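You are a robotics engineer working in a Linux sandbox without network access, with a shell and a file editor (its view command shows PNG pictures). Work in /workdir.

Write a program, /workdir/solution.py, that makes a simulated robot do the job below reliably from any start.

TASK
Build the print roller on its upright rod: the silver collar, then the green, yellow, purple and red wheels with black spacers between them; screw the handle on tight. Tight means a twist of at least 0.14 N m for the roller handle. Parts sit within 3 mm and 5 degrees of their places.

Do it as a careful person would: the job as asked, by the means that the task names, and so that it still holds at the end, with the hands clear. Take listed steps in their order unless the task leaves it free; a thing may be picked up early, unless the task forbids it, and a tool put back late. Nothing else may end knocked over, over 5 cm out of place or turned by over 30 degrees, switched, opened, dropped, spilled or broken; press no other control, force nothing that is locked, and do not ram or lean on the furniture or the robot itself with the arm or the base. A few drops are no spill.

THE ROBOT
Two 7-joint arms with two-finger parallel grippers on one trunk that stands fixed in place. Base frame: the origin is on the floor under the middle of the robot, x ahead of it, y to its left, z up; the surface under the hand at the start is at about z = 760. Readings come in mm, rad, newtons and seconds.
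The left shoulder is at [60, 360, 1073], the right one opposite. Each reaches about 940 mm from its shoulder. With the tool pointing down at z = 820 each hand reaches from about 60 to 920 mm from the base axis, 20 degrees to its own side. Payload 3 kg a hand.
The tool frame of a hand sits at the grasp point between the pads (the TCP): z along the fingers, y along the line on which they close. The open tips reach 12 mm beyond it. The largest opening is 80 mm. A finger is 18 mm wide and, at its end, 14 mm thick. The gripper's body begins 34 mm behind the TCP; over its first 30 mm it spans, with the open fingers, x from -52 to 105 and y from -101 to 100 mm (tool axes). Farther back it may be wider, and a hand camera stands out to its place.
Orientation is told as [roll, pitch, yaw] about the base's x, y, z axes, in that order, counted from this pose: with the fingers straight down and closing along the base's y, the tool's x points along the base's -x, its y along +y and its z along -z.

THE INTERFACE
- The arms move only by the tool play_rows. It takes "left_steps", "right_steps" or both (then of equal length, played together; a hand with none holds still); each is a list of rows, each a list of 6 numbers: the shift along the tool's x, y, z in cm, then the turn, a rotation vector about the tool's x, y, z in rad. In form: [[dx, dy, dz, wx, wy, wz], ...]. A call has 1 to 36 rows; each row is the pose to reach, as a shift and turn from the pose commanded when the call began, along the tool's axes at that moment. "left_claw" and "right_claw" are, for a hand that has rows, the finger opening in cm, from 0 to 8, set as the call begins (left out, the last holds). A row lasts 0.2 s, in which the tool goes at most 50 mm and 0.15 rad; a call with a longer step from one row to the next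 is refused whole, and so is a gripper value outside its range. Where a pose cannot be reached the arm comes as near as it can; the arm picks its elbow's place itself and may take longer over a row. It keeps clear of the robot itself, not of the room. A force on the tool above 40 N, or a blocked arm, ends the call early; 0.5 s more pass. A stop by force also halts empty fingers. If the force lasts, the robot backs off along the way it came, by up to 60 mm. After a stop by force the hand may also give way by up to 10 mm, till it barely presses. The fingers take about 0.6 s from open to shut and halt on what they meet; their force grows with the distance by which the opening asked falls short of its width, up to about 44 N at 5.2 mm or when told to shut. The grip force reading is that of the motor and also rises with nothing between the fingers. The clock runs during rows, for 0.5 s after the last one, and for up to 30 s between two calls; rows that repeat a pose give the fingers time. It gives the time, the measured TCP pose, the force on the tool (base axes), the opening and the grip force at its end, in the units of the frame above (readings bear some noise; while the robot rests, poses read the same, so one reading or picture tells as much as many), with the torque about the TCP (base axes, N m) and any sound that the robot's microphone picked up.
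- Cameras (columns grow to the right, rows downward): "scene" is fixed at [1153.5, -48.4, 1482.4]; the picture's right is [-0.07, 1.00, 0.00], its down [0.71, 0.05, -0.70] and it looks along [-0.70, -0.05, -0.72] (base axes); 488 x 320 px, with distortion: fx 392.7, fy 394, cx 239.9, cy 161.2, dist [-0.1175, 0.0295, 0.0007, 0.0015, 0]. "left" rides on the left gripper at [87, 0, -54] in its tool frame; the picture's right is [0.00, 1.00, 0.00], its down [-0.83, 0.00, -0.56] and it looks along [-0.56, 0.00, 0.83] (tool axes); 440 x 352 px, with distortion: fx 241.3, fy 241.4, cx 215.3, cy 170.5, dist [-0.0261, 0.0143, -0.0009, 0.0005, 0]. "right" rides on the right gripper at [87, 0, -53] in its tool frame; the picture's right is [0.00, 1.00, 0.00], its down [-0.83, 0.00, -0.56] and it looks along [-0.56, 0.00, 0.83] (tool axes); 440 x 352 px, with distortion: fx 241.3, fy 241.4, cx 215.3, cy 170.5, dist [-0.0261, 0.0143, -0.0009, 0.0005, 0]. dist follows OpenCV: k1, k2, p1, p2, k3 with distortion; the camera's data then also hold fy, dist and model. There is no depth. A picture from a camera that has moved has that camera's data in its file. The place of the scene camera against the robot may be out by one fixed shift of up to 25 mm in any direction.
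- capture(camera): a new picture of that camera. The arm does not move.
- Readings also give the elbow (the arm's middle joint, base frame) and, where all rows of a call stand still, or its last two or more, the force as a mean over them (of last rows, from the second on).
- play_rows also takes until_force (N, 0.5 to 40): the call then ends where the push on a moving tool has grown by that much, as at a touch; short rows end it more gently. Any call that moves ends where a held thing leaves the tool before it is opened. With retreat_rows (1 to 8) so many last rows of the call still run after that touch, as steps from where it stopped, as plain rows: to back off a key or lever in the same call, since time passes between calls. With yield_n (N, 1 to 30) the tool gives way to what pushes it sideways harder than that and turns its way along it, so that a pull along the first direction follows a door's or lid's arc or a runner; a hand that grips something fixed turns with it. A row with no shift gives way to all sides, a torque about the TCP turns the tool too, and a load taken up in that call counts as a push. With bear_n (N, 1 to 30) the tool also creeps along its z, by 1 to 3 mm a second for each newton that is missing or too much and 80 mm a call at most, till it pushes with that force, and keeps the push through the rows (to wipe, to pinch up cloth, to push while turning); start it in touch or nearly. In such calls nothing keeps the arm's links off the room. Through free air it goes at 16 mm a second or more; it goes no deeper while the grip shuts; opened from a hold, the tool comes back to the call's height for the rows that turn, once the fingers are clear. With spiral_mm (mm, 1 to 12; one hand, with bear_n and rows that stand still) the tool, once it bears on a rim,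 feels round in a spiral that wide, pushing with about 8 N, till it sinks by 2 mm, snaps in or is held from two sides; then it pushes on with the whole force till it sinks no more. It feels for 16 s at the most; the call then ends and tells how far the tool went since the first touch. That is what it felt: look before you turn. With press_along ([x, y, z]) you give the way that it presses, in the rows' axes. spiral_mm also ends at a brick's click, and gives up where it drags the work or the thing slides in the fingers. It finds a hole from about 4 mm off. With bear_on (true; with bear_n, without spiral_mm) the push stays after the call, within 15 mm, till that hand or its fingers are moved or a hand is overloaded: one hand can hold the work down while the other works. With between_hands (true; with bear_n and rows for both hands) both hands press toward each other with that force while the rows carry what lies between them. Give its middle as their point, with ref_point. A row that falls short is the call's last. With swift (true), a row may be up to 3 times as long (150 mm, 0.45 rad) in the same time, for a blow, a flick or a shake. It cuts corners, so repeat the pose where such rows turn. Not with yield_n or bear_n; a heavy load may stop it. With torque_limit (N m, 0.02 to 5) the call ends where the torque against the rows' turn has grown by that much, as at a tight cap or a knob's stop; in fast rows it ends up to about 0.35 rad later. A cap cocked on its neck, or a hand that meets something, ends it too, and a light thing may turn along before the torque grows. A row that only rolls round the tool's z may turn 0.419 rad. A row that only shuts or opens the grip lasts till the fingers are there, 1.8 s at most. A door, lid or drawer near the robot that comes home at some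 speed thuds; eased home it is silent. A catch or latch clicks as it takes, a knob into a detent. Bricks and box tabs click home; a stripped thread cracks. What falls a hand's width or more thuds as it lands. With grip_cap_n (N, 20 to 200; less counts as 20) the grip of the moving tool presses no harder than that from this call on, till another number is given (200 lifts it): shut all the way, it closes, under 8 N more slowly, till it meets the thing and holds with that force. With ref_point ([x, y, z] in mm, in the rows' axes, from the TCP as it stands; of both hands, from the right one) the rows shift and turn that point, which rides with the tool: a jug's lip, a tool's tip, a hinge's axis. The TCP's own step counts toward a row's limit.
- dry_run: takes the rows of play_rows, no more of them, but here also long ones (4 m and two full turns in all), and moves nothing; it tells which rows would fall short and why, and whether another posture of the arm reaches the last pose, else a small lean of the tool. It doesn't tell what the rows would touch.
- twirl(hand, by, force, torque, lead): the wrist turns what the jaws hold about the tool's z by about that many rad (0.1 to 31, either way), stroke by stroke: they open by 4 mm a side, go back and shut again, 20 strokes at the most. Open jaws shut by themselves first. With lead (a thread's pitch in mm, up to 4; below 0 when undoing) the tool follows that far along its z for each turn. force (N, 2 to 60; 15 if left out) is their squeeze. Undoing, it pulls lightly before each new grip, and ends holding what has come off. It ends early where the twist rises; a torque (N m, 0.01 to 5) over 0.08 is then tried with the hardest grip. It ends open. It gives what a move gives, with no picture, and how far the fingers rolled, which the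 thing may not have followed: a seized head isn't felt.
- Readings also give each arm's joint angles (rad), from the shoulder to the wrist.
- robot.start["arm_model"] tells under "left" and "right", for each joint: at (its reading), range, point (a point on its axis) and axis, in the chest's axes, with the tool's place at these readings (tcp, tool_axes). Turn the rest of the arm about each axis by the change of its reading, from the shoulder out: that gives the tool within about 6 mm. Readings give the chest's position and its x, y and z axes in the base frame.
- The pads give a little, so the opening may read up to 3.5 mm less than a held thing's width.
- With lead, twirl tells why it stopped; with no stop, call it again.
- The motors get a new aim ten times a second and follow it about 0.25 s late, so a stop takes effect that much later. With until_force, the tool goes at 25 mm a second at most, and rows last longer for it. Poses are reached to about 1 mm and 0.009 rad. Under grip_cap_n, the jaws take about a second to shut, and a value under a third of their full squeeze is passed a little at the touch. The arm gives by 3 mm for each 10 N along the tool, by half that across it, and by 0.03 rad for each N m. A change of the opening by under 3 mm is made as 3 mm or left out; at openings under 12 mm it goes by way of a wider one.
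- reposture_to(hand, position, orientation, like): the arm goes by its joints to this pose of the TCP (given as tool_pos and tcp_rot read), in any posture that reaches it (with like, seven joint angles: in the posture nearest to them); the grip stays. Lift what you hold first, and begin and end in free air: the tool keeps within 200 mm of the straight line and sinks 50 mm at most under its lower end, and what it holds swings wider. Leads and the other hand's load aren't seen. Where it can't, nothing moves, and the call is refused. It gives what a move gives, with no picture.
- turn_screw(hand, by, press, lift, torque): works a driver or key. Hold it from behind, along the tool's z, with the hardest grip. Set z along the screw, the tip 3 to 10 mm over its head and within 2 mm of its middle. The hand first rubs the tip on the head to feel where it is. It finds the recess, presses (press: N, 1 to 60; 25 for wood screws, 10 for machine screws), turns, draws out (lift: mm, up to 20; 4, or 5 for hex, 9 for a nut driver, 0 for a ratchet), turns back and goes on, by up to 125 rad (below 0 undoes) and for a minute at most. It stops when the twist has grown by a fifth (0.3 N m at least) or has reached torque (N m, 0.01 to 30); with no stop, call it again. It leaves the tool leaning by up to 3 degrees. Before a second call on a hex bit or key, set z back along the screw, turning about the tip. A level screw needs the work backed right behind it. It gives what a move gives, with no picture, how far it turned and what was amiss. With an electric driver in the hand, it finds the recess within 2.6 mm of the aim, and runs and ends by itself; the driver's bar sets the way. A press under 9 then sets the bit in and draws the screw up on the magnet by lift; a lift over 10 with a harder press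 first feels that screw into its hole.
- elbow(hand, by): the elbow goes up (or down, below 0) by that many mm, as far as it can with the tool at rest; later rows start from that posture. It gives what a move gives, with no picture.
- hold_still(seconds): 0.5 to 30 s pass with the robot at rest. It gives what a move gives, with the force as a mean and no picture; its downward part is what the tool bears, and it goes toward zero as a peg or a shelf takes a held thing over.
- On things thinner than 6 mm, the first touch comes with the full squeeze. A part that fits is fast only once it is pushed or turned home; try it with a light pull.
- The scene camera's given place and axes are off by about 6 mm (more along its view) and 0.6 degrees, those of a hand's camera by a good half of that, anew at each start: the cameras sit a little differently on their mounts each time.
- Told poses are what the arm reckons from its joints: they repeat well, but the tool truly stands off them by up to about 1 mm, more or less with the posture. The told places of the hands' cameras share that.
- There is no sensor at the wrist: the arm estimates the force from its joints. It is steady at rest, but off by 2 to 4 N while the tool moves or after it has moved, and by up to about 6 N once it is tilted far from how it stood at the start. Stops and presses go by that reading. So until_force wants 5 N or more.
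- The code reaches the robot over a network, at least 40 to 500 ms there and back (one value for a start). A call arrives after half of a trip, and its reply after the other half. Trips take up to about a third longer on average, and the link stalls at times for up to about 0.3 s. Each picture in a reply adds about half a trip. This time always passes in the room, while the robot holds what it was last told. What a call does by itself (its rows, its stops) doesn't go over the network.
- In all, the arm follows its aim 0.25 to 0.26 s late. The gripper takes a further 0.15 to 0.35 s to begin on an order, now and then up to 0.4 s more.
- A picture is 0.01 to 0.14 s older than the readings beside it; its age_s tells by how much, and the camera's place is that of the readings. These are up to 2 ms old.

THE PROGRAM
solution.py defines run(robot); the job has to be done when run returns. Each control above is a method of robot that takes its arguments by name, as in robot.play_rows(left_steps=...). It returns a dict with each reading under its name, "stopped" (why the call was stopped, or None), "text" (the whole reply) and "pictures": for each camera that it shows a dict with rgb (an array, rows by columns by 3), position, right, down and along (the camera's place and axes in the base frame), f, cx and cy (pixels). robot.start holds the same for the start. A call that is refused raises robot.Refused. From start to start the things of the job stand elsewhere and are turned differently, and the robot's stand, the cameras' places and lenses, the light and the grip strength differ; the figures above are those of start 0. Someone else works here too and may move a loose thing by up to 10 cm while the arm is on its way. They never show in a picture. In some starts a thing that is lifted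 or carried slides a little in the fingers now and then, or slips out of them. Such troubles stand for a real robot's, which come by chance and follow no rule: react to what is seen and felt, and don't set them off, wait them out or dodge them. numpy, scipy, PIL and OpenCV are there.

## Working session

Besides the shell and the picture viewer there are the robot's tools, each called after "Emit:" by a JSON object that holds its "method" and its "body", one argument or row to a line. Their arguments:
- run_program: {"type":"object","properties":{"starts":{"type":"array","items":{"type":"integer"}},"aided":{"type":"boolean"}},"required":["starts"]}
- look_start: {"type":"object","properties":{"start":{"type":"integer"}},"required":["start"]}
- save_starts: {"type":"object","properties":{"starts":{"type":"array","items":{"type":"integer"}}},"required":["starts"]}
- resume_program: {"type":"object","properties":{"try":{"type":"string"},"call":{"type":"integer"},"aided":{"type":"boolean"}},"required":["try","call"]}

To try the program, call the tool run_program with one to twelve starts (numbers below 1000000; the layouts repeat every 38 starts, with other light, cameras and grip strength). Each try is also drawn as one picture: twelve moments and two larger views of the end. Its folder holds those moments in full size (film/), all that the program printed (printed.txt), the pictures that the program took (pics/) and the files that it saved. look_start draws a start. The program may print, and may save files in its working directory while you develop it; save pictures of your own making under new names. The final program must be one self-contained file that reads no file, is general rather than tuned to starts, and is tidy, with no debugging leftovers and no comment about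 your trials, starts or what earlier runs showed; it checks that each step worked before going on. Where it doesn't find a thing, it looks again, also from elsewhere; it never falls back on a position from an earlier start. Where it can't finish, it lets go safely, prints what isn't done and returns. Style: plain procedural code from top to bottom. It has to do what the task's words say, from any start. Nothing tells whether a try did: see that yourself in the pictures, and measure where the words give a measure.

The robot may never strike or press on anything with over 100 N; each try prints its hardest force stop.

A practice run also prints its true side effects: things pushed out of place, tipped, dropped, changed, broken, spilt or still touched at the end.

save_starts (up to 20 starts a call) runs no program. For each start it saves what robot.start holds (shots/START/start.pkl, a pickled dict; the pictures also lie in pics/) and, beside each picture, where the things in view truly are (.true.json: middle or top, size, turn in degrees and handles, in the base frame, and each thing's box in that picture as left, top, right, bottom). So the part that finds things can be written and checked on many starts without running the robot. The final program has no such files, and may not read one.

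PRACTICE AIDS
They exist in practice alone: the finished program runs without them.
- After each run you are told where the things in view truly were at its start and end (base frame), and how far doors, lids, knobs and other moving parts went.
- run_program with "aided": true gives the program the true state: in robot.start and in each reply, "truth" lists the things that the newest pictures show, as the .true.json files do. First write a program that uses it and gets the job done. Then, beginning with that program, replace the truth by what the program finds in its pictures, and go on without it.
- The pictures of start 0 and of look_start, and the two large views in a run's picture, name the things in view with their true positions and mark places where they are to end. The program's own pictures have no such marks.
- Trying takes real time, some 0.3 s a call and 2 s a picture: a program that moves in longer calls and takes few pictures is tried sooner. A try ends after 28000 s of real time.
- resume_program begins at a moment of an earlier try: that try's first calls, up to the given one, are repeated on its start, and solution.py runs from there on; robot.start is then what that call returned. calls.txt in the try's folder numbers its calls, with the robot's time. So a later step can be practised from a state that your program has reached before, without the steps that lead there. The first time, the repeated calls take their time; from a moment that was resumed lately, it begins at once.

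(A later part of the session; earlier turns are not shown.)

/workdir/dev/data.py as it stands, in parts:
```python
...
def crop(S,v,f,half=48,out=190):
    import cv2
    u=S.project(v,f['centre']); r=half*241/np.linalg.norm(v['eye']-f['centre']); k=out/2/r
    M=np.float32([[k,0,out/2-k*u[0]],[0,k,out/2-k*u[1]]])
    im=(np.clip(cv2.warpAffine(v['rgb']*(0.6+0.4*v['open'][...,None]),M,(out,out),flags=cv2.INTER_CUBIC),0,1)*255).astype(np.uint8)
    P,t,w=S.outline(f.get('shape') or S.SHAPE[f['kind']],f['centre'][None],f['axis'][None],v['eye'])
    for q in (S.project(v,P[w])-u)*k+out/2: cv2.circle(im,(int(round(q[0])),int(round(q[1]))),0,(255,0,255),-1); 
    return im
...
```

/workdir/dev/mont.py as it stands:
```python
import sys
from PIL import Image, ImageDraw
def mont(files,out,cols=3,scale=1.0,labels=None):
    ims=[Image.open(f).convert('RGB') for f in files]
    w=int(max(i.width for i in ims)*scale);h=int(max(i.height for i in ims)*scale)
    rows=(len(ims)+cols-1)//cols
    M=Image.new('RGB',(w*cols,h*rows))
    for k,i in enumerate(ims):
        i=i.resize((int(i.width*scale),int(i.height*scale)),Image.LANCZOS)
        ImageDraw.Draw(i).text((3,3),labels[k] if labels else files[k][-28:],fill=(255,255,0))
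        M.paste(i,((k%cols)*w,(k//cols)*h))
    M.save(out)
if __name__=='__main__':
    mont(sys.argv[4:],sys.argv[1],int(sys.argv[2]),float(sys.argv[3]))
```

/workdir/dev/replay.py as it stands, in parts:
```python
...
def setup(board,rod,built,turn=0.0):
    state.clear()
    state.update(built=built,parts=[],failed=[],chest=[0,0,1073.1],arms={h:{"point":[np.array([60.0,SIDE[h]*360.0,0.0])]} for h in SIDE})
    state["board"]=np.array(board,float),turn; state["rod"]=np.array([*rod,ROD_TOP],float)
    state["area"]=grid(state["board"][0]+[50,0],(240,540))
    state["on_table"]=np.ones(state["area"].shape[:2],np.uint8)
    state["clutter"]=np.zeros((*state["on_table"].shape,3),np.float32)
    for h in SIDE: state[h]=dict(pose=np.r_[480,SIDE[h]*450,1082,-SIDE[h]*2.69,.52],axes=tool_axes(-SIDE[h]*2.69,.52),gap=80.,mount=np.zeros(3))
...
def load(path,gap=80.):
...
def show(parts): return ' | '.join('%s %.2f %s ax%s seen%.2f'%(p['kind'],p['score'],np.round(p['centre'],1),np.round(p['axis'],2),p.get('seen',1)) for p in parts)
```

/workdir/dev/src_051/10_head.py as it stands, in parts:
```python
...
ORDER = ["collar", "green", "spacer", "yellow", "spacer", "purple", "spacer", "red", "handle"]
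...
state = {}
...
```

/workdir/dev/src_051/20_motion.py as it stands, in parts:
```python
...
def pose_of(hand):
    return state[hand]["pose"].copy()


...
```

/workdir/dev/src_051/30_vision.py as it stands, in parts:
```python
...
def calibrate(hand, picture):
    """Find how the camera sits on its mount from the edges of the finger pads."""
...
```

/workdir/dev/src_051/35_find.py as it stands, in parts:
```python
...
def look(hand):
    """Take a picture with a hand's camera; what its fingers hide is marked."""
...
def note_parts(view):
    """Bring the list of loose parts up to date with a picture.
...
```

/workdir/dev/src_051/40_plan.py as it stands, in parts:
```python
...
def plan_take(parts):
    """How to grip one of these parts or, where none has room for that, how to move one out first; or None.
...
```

View /workdir/runs/051_start388/film.png

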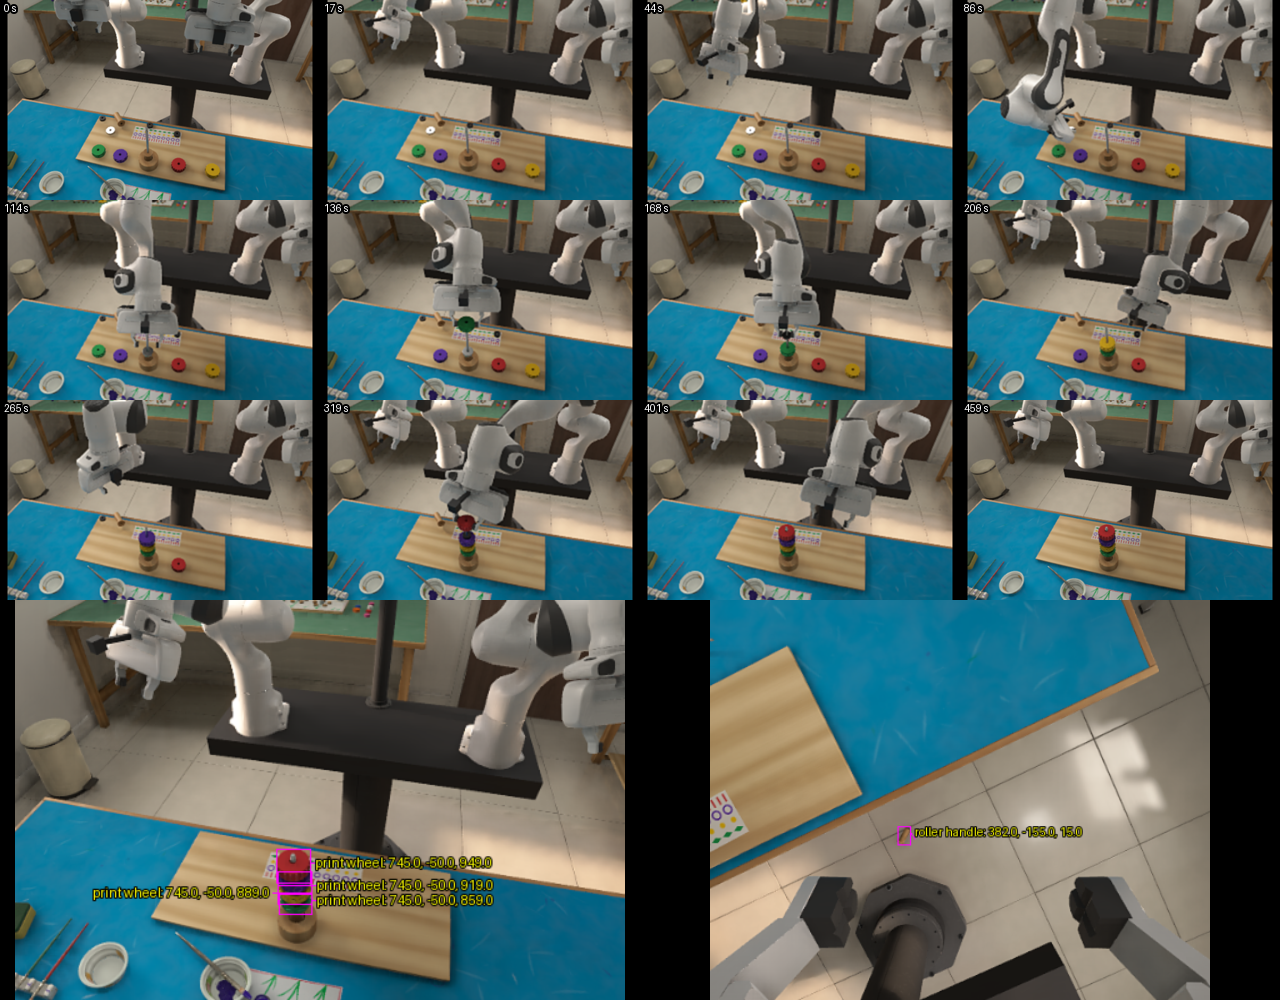

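```bash
cd /workdir; P=runs/051_start388/pics; python3 dev/mont.py /tmp/m.png 3 1.1 $P/024_right.png $P/154_right.png $P/200_right.png $P/205_right.png $P/218_right.png $P/221_right.png; for n in 200 205; do cat $P/${n}_right.json; echo; done; ls runs/051_start388/film; cat > /tmp/e.py <<'EOF'
import sys; sys.path.insert(0,'/workdir/dev')
from replay import *
P='/workdir/runs/051_start388/pics/'
setup([675,-50],[745,-50],ORDER[:8])
h,p=load(P+'024_right'); print(calibrate(h,p),state[h]['mount'])
for n,g in (('024_right',80),('027_right',80),('154_right',80),('200_right',46),('205_right',25)):
    h,p=load(P+n,g); v=look(h); note_parts(v)
    print(n,np.round(pose_of(h),2),show(state['parts']))
    sp=state['parts']
    if sp:
        pl=plan_take(sp[:1]); print('    plan',pl and {k:(np.round(v,2).tolist() if isinstance(v,(np.ndarray,float)) else v) for k,v in pl.items() if k not in('part','moved')})
EOF
python3 /tmp/e.py
```

```text
{"position": [485.4, -307.0, 850.1], "right": [-0.6658, 0.746, 0.0046], "down": [0.4232, 0.3726, 0.8258], "along": [0.6144, 0.5518, -0.5639], "f": 241.3, "cx": 215.3, "cy": 170.5, "fy": 241.4, "dist": [-0.0261, 0.0143, -0.0009, 0.0005, 0], "model": "radial", "age_s": 0.032}
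{"position": [486.2, -305.4, 846.9], "right": [-0.6604, 0.7509, 0.0029], "down": [0.4347, 0.3792, 0.8168], "along": [0.6123, 0.5407, -0.5768], "f": 241.3, "cx": 215.3, "cy": 170.5, "fy": 241.4, "dist": [-0.0261, 0.0143, -0.0009, 0.0005, 0], "model": "radial", "age_s": 0.023}
00_0s.png
01_17s.png
02_44s.png
03_86s.png
04_114s.png
05_136s.png
06_168s.png
07_206s.png
08_265s.png
09_319s.png
10_401s.png
11_459s.png
0.8995306210280262 [-2.73658254 -3.12659348  1.89843692]
024_right [ 6.07830e+02 -1.46840e+02  1.01118e+03 -3.03000e+00  5.20000e-01] handle 0.32 [ 576.5 -225.6  804. ] ax[0. 0. 1.] seen1.00
    plan {'hand': 'right', 'pose': [576.52, -225.6, 826.89, 3.14, 0.52], 'opening': 46.0, 'clear': 101.1, 'score': 40.81}
027_right [ 6.07860e+02 -3.39430e+02  1.01211e+03  2.92000e+00  5.20000e-01] handle 0.30 [ 569.5 -232.9  783.8] ax[-0.36 -0.93 -0.08] seen0.96
    plan {'hand': 'right', 'pose': [565.23, -244.07, 787.21, 1.21, -0.36], 'opening': 46.0, 'clear': 38.05, 'score': 42.79}
154_right [ 6.9752e+02 -5.9850e+01  9.9843e+02 -2.9600e+00  5.2000e-01] handle 0.53 [ 568.3 -234.6  782.3] ax[-0.74 -0.67 -0.05] seen0.55
    plan {'hand': 'right', 'pose': [559.46, -242.67, 785.51, 0.74, -0.32], 'opening': 46.0, 'clear': 27.21, 'score': 42.38}
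200_right [ 5.6040e+02 -2.3996e+02  8.3250e+02  7.3000e-01 -3.8000e-01] handle 0.64 [ 570.6 -231.5  784.3] ax[-0.75 -0.66 -0.07] seen1.00
    plan {'hand': 'right', 'pose': [561.64, -239.44, 787.66, 0.73, -0.35], 'opening': 46.0, 'clear': 51.52, 'score': 45.32}
205_right [ 5.6149e+02 -2.3911e+02  8.2772e+02  7.2000e-01 -3.6000e-01] handle 0.46 [ 564.2 -231.5  782.7] ax[-0.76 -0.63 -0.16] seen1.00
    plan {'hand': 'right', 'pose': [555.06, -239.06, 786.39, 0.69, -0.44], 'opening': 46.0, 'clear': 32.5, 'score': 45.09}
```

View /tmp/m.png

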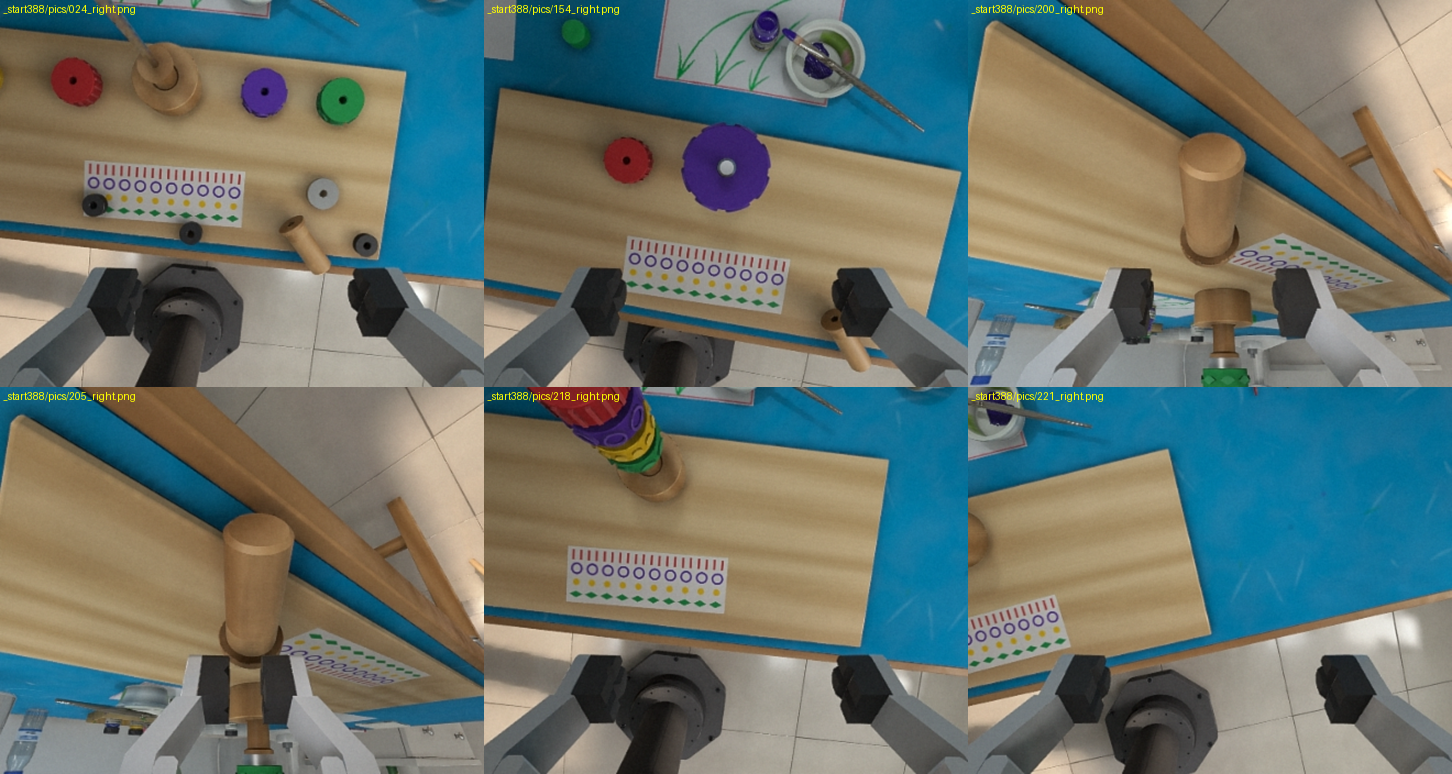

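```bash
cd /workdir; cat > /tmp/f.py <<'EOF'
import glob,json,numpy as np
from PIL import Image, ImageDraw
C=np.array([[0,1,0],[-0.83,0,-0.56],[-0.56,0,0.83]]); C/=np.linalg.norm(C,axis=1,keepdims=True)
starts=[275,383,386,388,390,392,395,397,401,404,407,411]
rows=[]
for s in starts:
    L=[]
    for f in sorted(glob.glob(f'runs/051_start{s}/pics/*.json')):
        if '000_' in f or 'true' in f: continue
        p=json.load(open(f)); A=np.array([p['right'],p['down'],p['along']]).T@C
        L.append((int(f.split('/')[-1][:3]),f[:-5]+'.png',np.array(p['position'])-A@[87,0,-53.5]))
    lifts=[]
    for a,b in zip(L,L[1:]):
        d=b[2]-a[2]
        if a[2][2]<900 and b[2][2]<900 and np.hypot(*d[:2])<22 and -14<d[2]<3 and b[0]-a[0]>=5: lifts.append(b)
    print(s,len(lifts),' '.join('%d(%d,%d)'%(l[0],*l[2][:2]) for l in lifts))
    rows.append(lifts)
W,H=112,104; n=max(map(len,rows))
M=Image.new('RGB',(W*n,H*len(rows)))
for j,(s,r) in enumerate(zip(starts,rows)):
    for i,l in enumerate(r):
        im=Image.open(l[1]).convert('RGB').crop((105,130,335,344)).resize((W,H),Image.LANCZOS)
        ImageDraw.Draw(im).text((2,2),f'{s}:{l[0]}',fill=(255,255,0)); M.paste(im,(i*W,j*H))
M.save('/tmp/lifts.png')
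M=Image.new('RGB',(4*400,3*270))
for k,s in enumerate(starts):
    im=Image.open(f'runs/051_start{s}/film/'+sorted(__import__('os').listdir(f'runs/051_start{s}/film'))[-1]).convert('RGB')
    w,h=im.size; im=im.crop((int(w*.2),int(h*.3),int(w*.8),int(h*.92))).resize((400,270),Image.LANCZOS)
    ImageDraw.Draw(im).text((2,2),str(s),fill=(255,255,0)); M.paste(im,(k%4*400,k//4*270))
M.save('/tmp/ends.png')
EOF
python3 /tmp/f.py
```

```text
275 14 39(704,36) 64(747,104) 84(572,-148) 110(636,-121) 130(507,260) 151(640,250) 171(535,150) 190(644,-61) 209(620,-221) 226(644,-229) 244(615,140) 264(496,-184) 286(569,-176) 291(569,-177)
383 11 35(646,-231) 57(744,-251) 79(582,-150) 101(742,175) 122(607,-63) 140(759,-143) 159(740,101) 180(733,22) 200(777,-395) 216(660,-208) 234(667,-201)
386 11 36(567,-294) 58(694,-300) 78(584,-162) 100(678,150) 123(549,112) 143(675,-214) 162(608,88) 181(672,8) 203(598,-31) 217(611,118) 235(616,110)
388 9 38(635,-245) 63(744,-251) 84(569,-91) 105(732,181) 123(590,32) 142(744,-161) 163(577,-307) 185(735,59) 205(561,-239)
390 10 40(584,-294) 64(694,-299) 86(582,167) 107(679,177) 129(607,-68) 147(694,-210) 166(688,-390) 187(700,26) 208(556,-130) 228(615,112)
392 10 37(483,-145) 60(594,-151) 89(434,219) 111(600,302) 131(500,126) 152(594,-60) 176(421,-192) 198(596,190) 220(432,-135) 240(516,-180)
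395 14 37(585,-146) 57(704,-165) 80(624,194) 101(691,286) 121(517,-104) 141(694,-59) 162(627,35) 167(629,34) 173(628,34) 186(558,258) 204(684,159) 216(685,159) 233(525,-36) 252(616,199)
397 12 36(728,-88) 58(795,-99) 80(739,271) 100(799,334) 121(647,124) 144(804,-18) 165(637,46) 186(796,202) 207(724,-198) 230(723,-225) 242(712,-132) 260(719,-128)
401 12 35(696,17) 51(584,-244) 70(680,-260) 93(617,204) 113(683,107) 132(519,19) 155(688,-157) 164(641,-134) 182(612,-30) 201(558,121) 221(513,-106) 239(615,-198)
404 11 37(584,-94) 61(694,-100) 82(563,-1) 103(703,309) 122(596,179) 142(707,2) 163(624,25) 183(684,208) 206(576,96) 219(606,-133) 237(616,-130)
407 10 39(533,-193) 64(644,-199) 87(523,233) 107(640,220) 127(508,114) 149(662,-96) 169(455,-237) 188(645,76) 205(517,-103) 226(564,-189)
411 10 35(584,-292) 55(694,-298) 78(553,-223) 100(672,168) 122(617,-2) 142(677,-191) 162(608,-97) 181(698,10) 203(564,-356) 223(556,-208)
```

View /tmp/lifts.png

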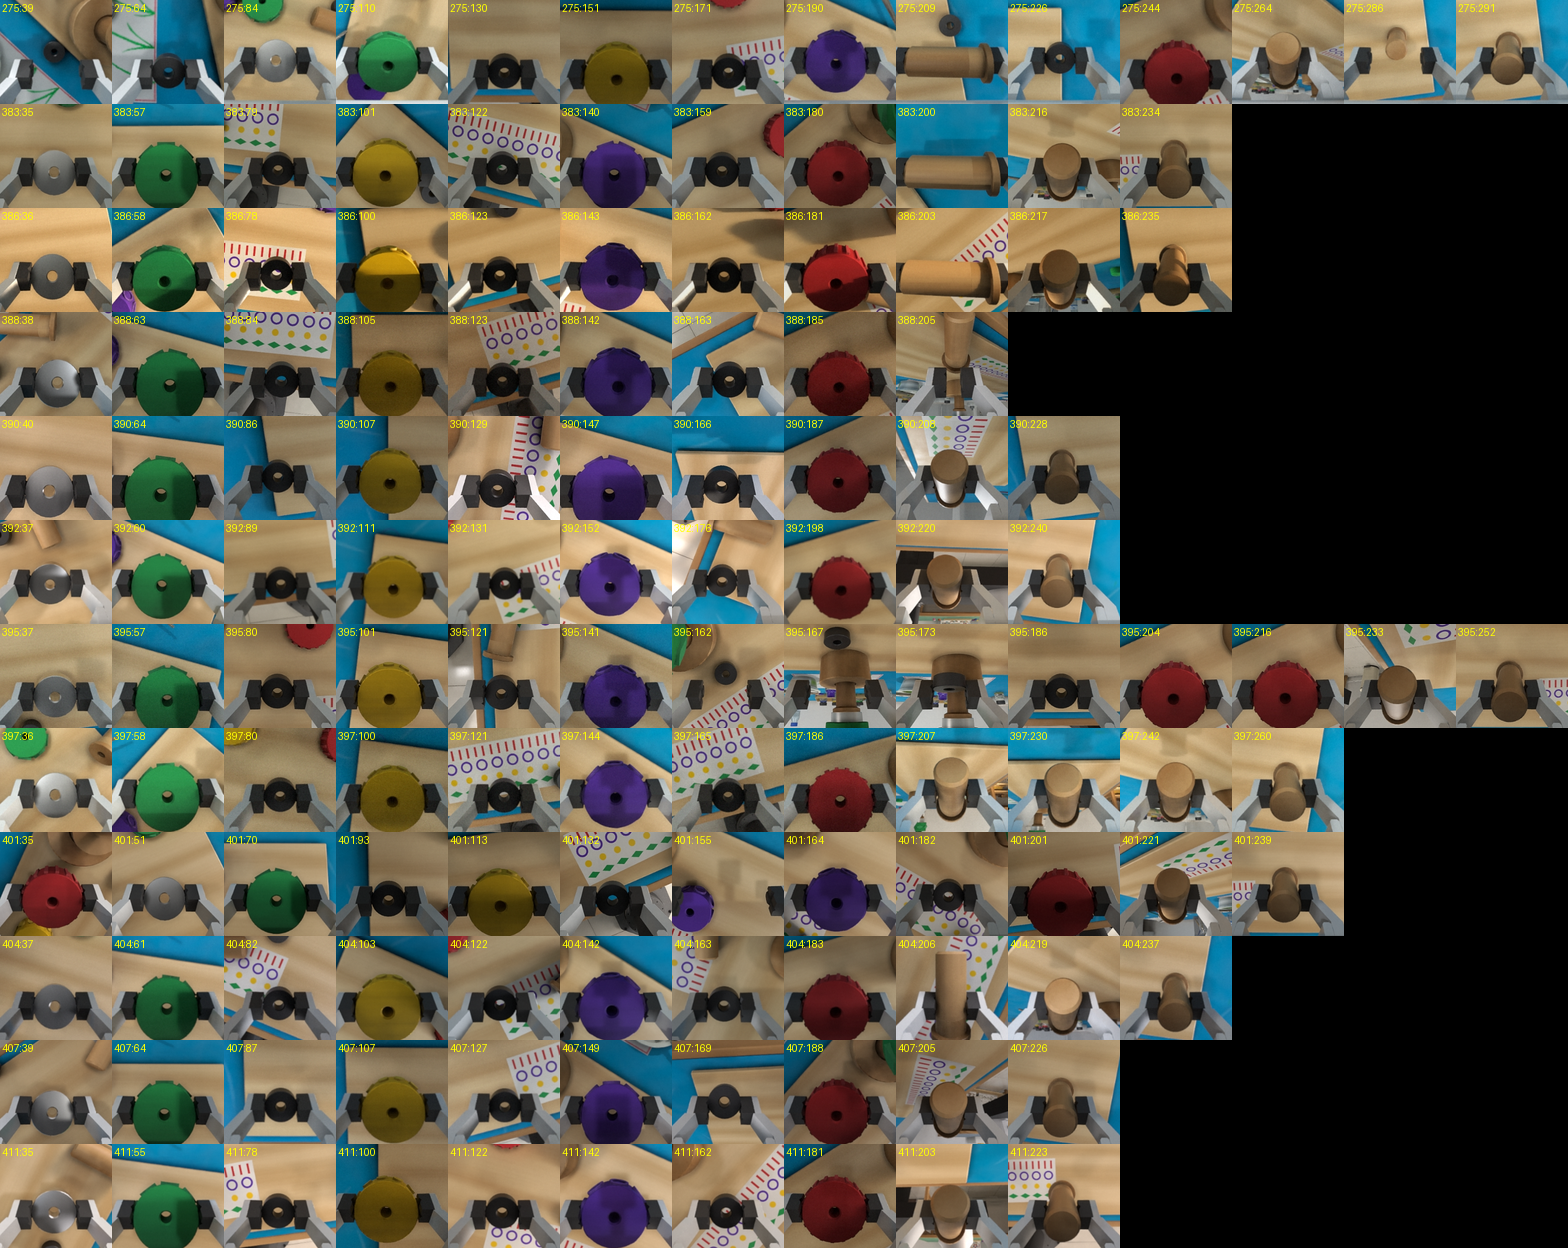

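View /tmp/ends.png

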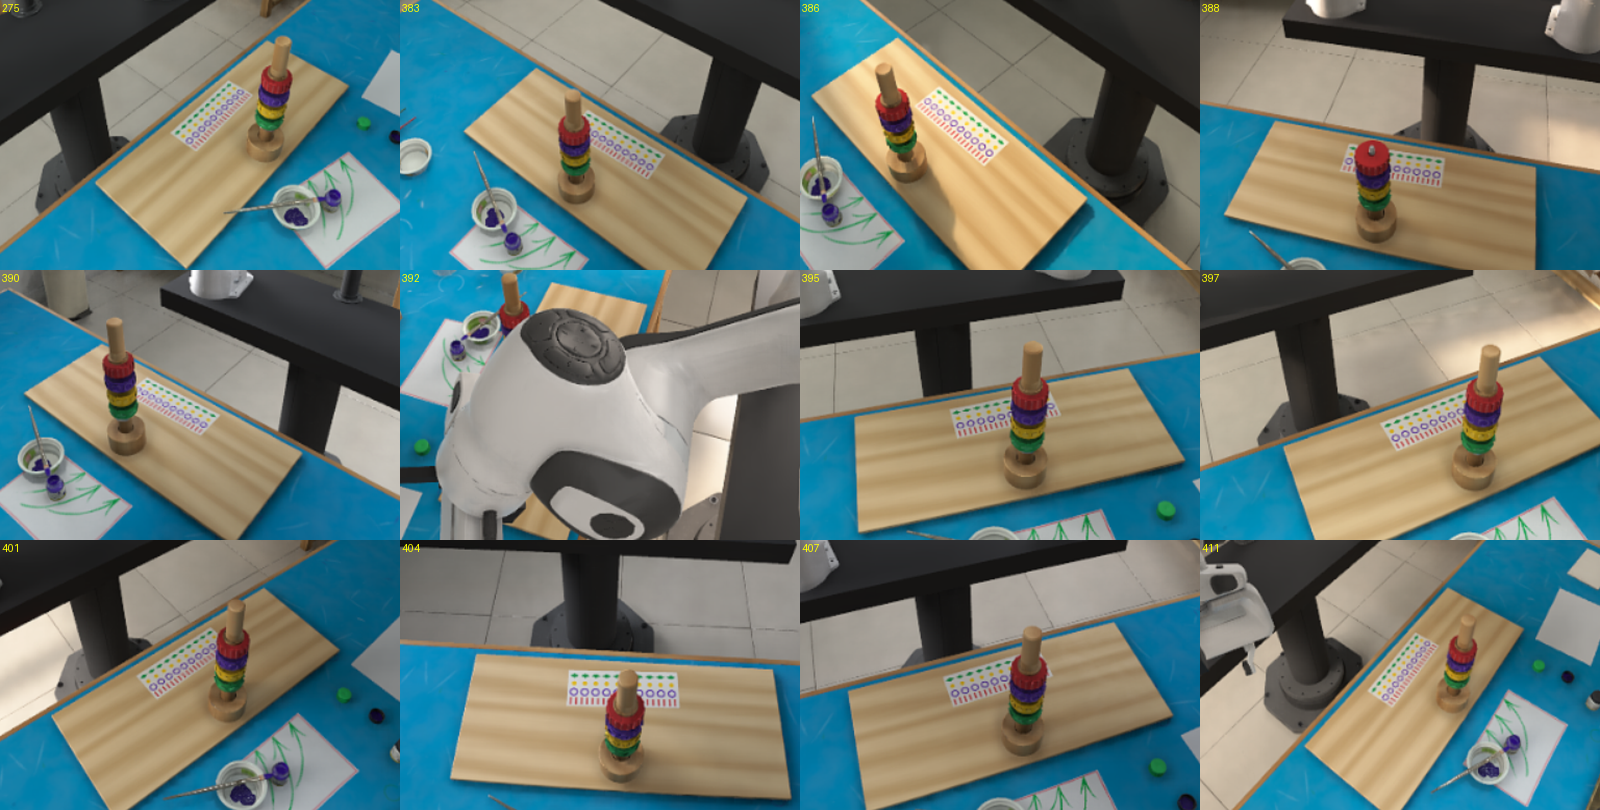

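```bash
cd /workdir; python3 - <<'EOF'
import glob,sys
sys.path.insert(0,'dev')
from mont import mont
F=[]
for s,lo,hi in ((395,158,176),(395,198,217),(397,200,243),(401,144,165),(275,28,60)):
    f=[p for p in sorted(glob.glob(f'runs/051_start{s}/pics/*.png')) if lo<=int(p.split('/')[-1][:3])<=hi]
    print(s,[p.split('/')[-1] for p in f]); F+=f[:7]+[f[-1]]*(7-len(f[:7]))
mont(F,'/tmp/m.png',7,0.52,[p[14:17]+':'+p.split('/')[-1][:-4] for p in F])
EOF
python3 -c "import ast;ast.parse(open('/workdir/solution.py').read())"; grep -n -i "truth\|open(\|pickle\|start [0-9]\|trial" solution.py; md5sum solution.py runs/051_start411/solution.py
```

```text
395 ['162_left.png', '167_left.png', '173_left.png']
395 ['199_left.png', '204_left.png', '207_left.png', '210_left.png', '216_left.png']
397 ['201_right.png', '207_right.png', '213_left.png', '215_left.png', '219_right.png', '222_right.png', '230_right.png', '237_right.png', '242_right.png']
401 ['144_left.png', '148_right.png', '155_left.png', '159_right.png', '164_right.png']
275 ['031_left.png', '039_left.png', '054_left.png', '056_left.png']
aef1ed93bd8b4edbc81394da4ab303db  solution.py
aef1ed93bd8b4edbc81394da4ab303db  runs/051_start411/solution.py
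```

View /tmp/m.png

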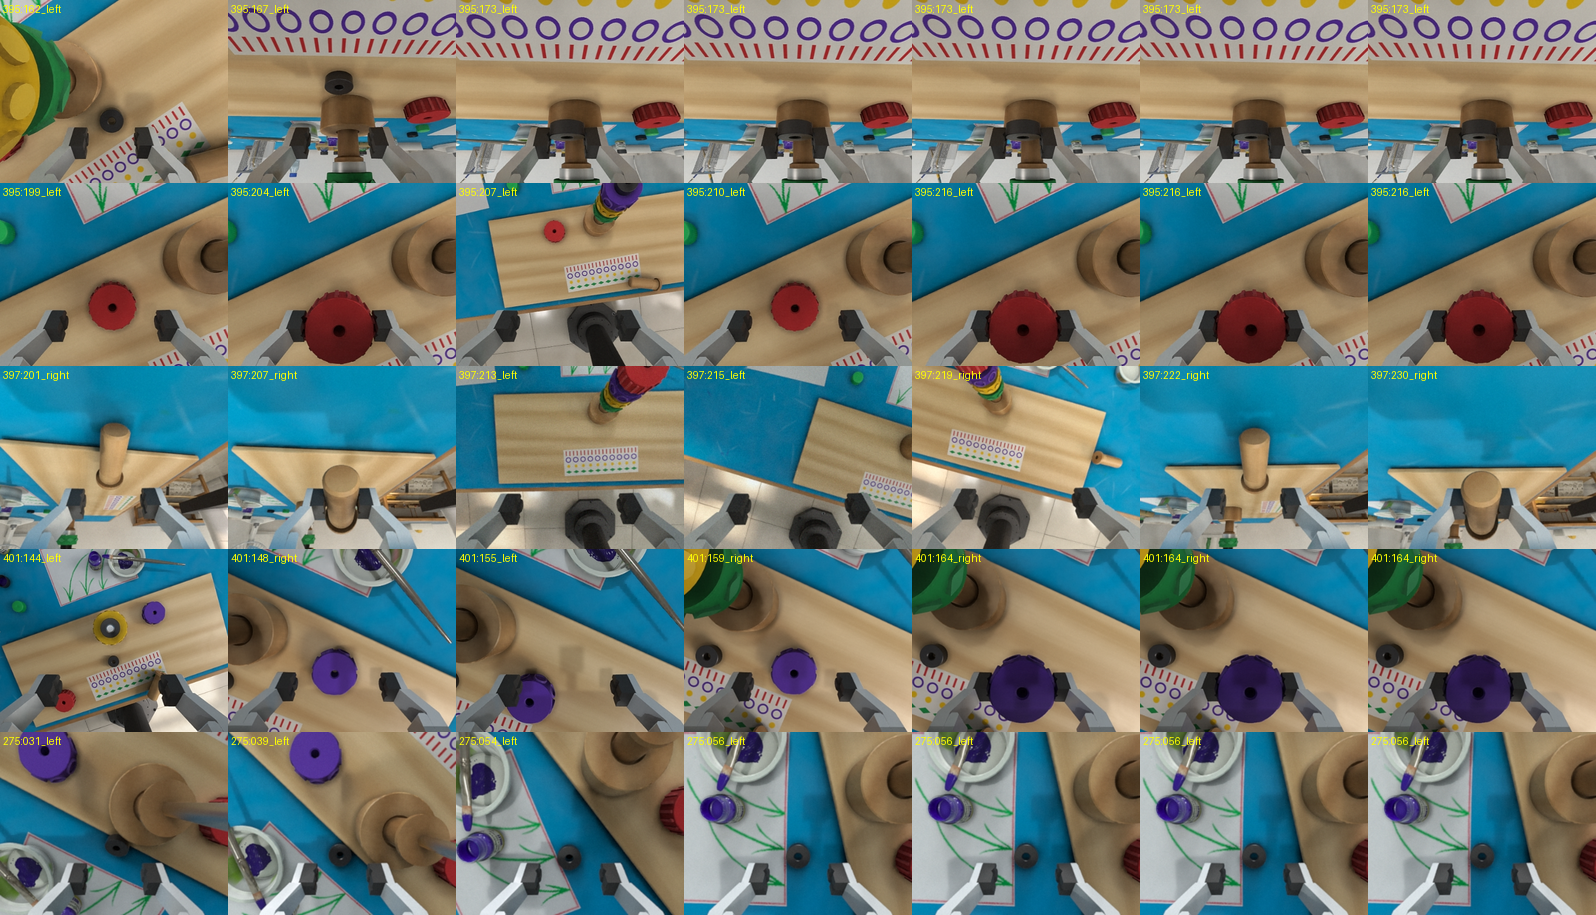

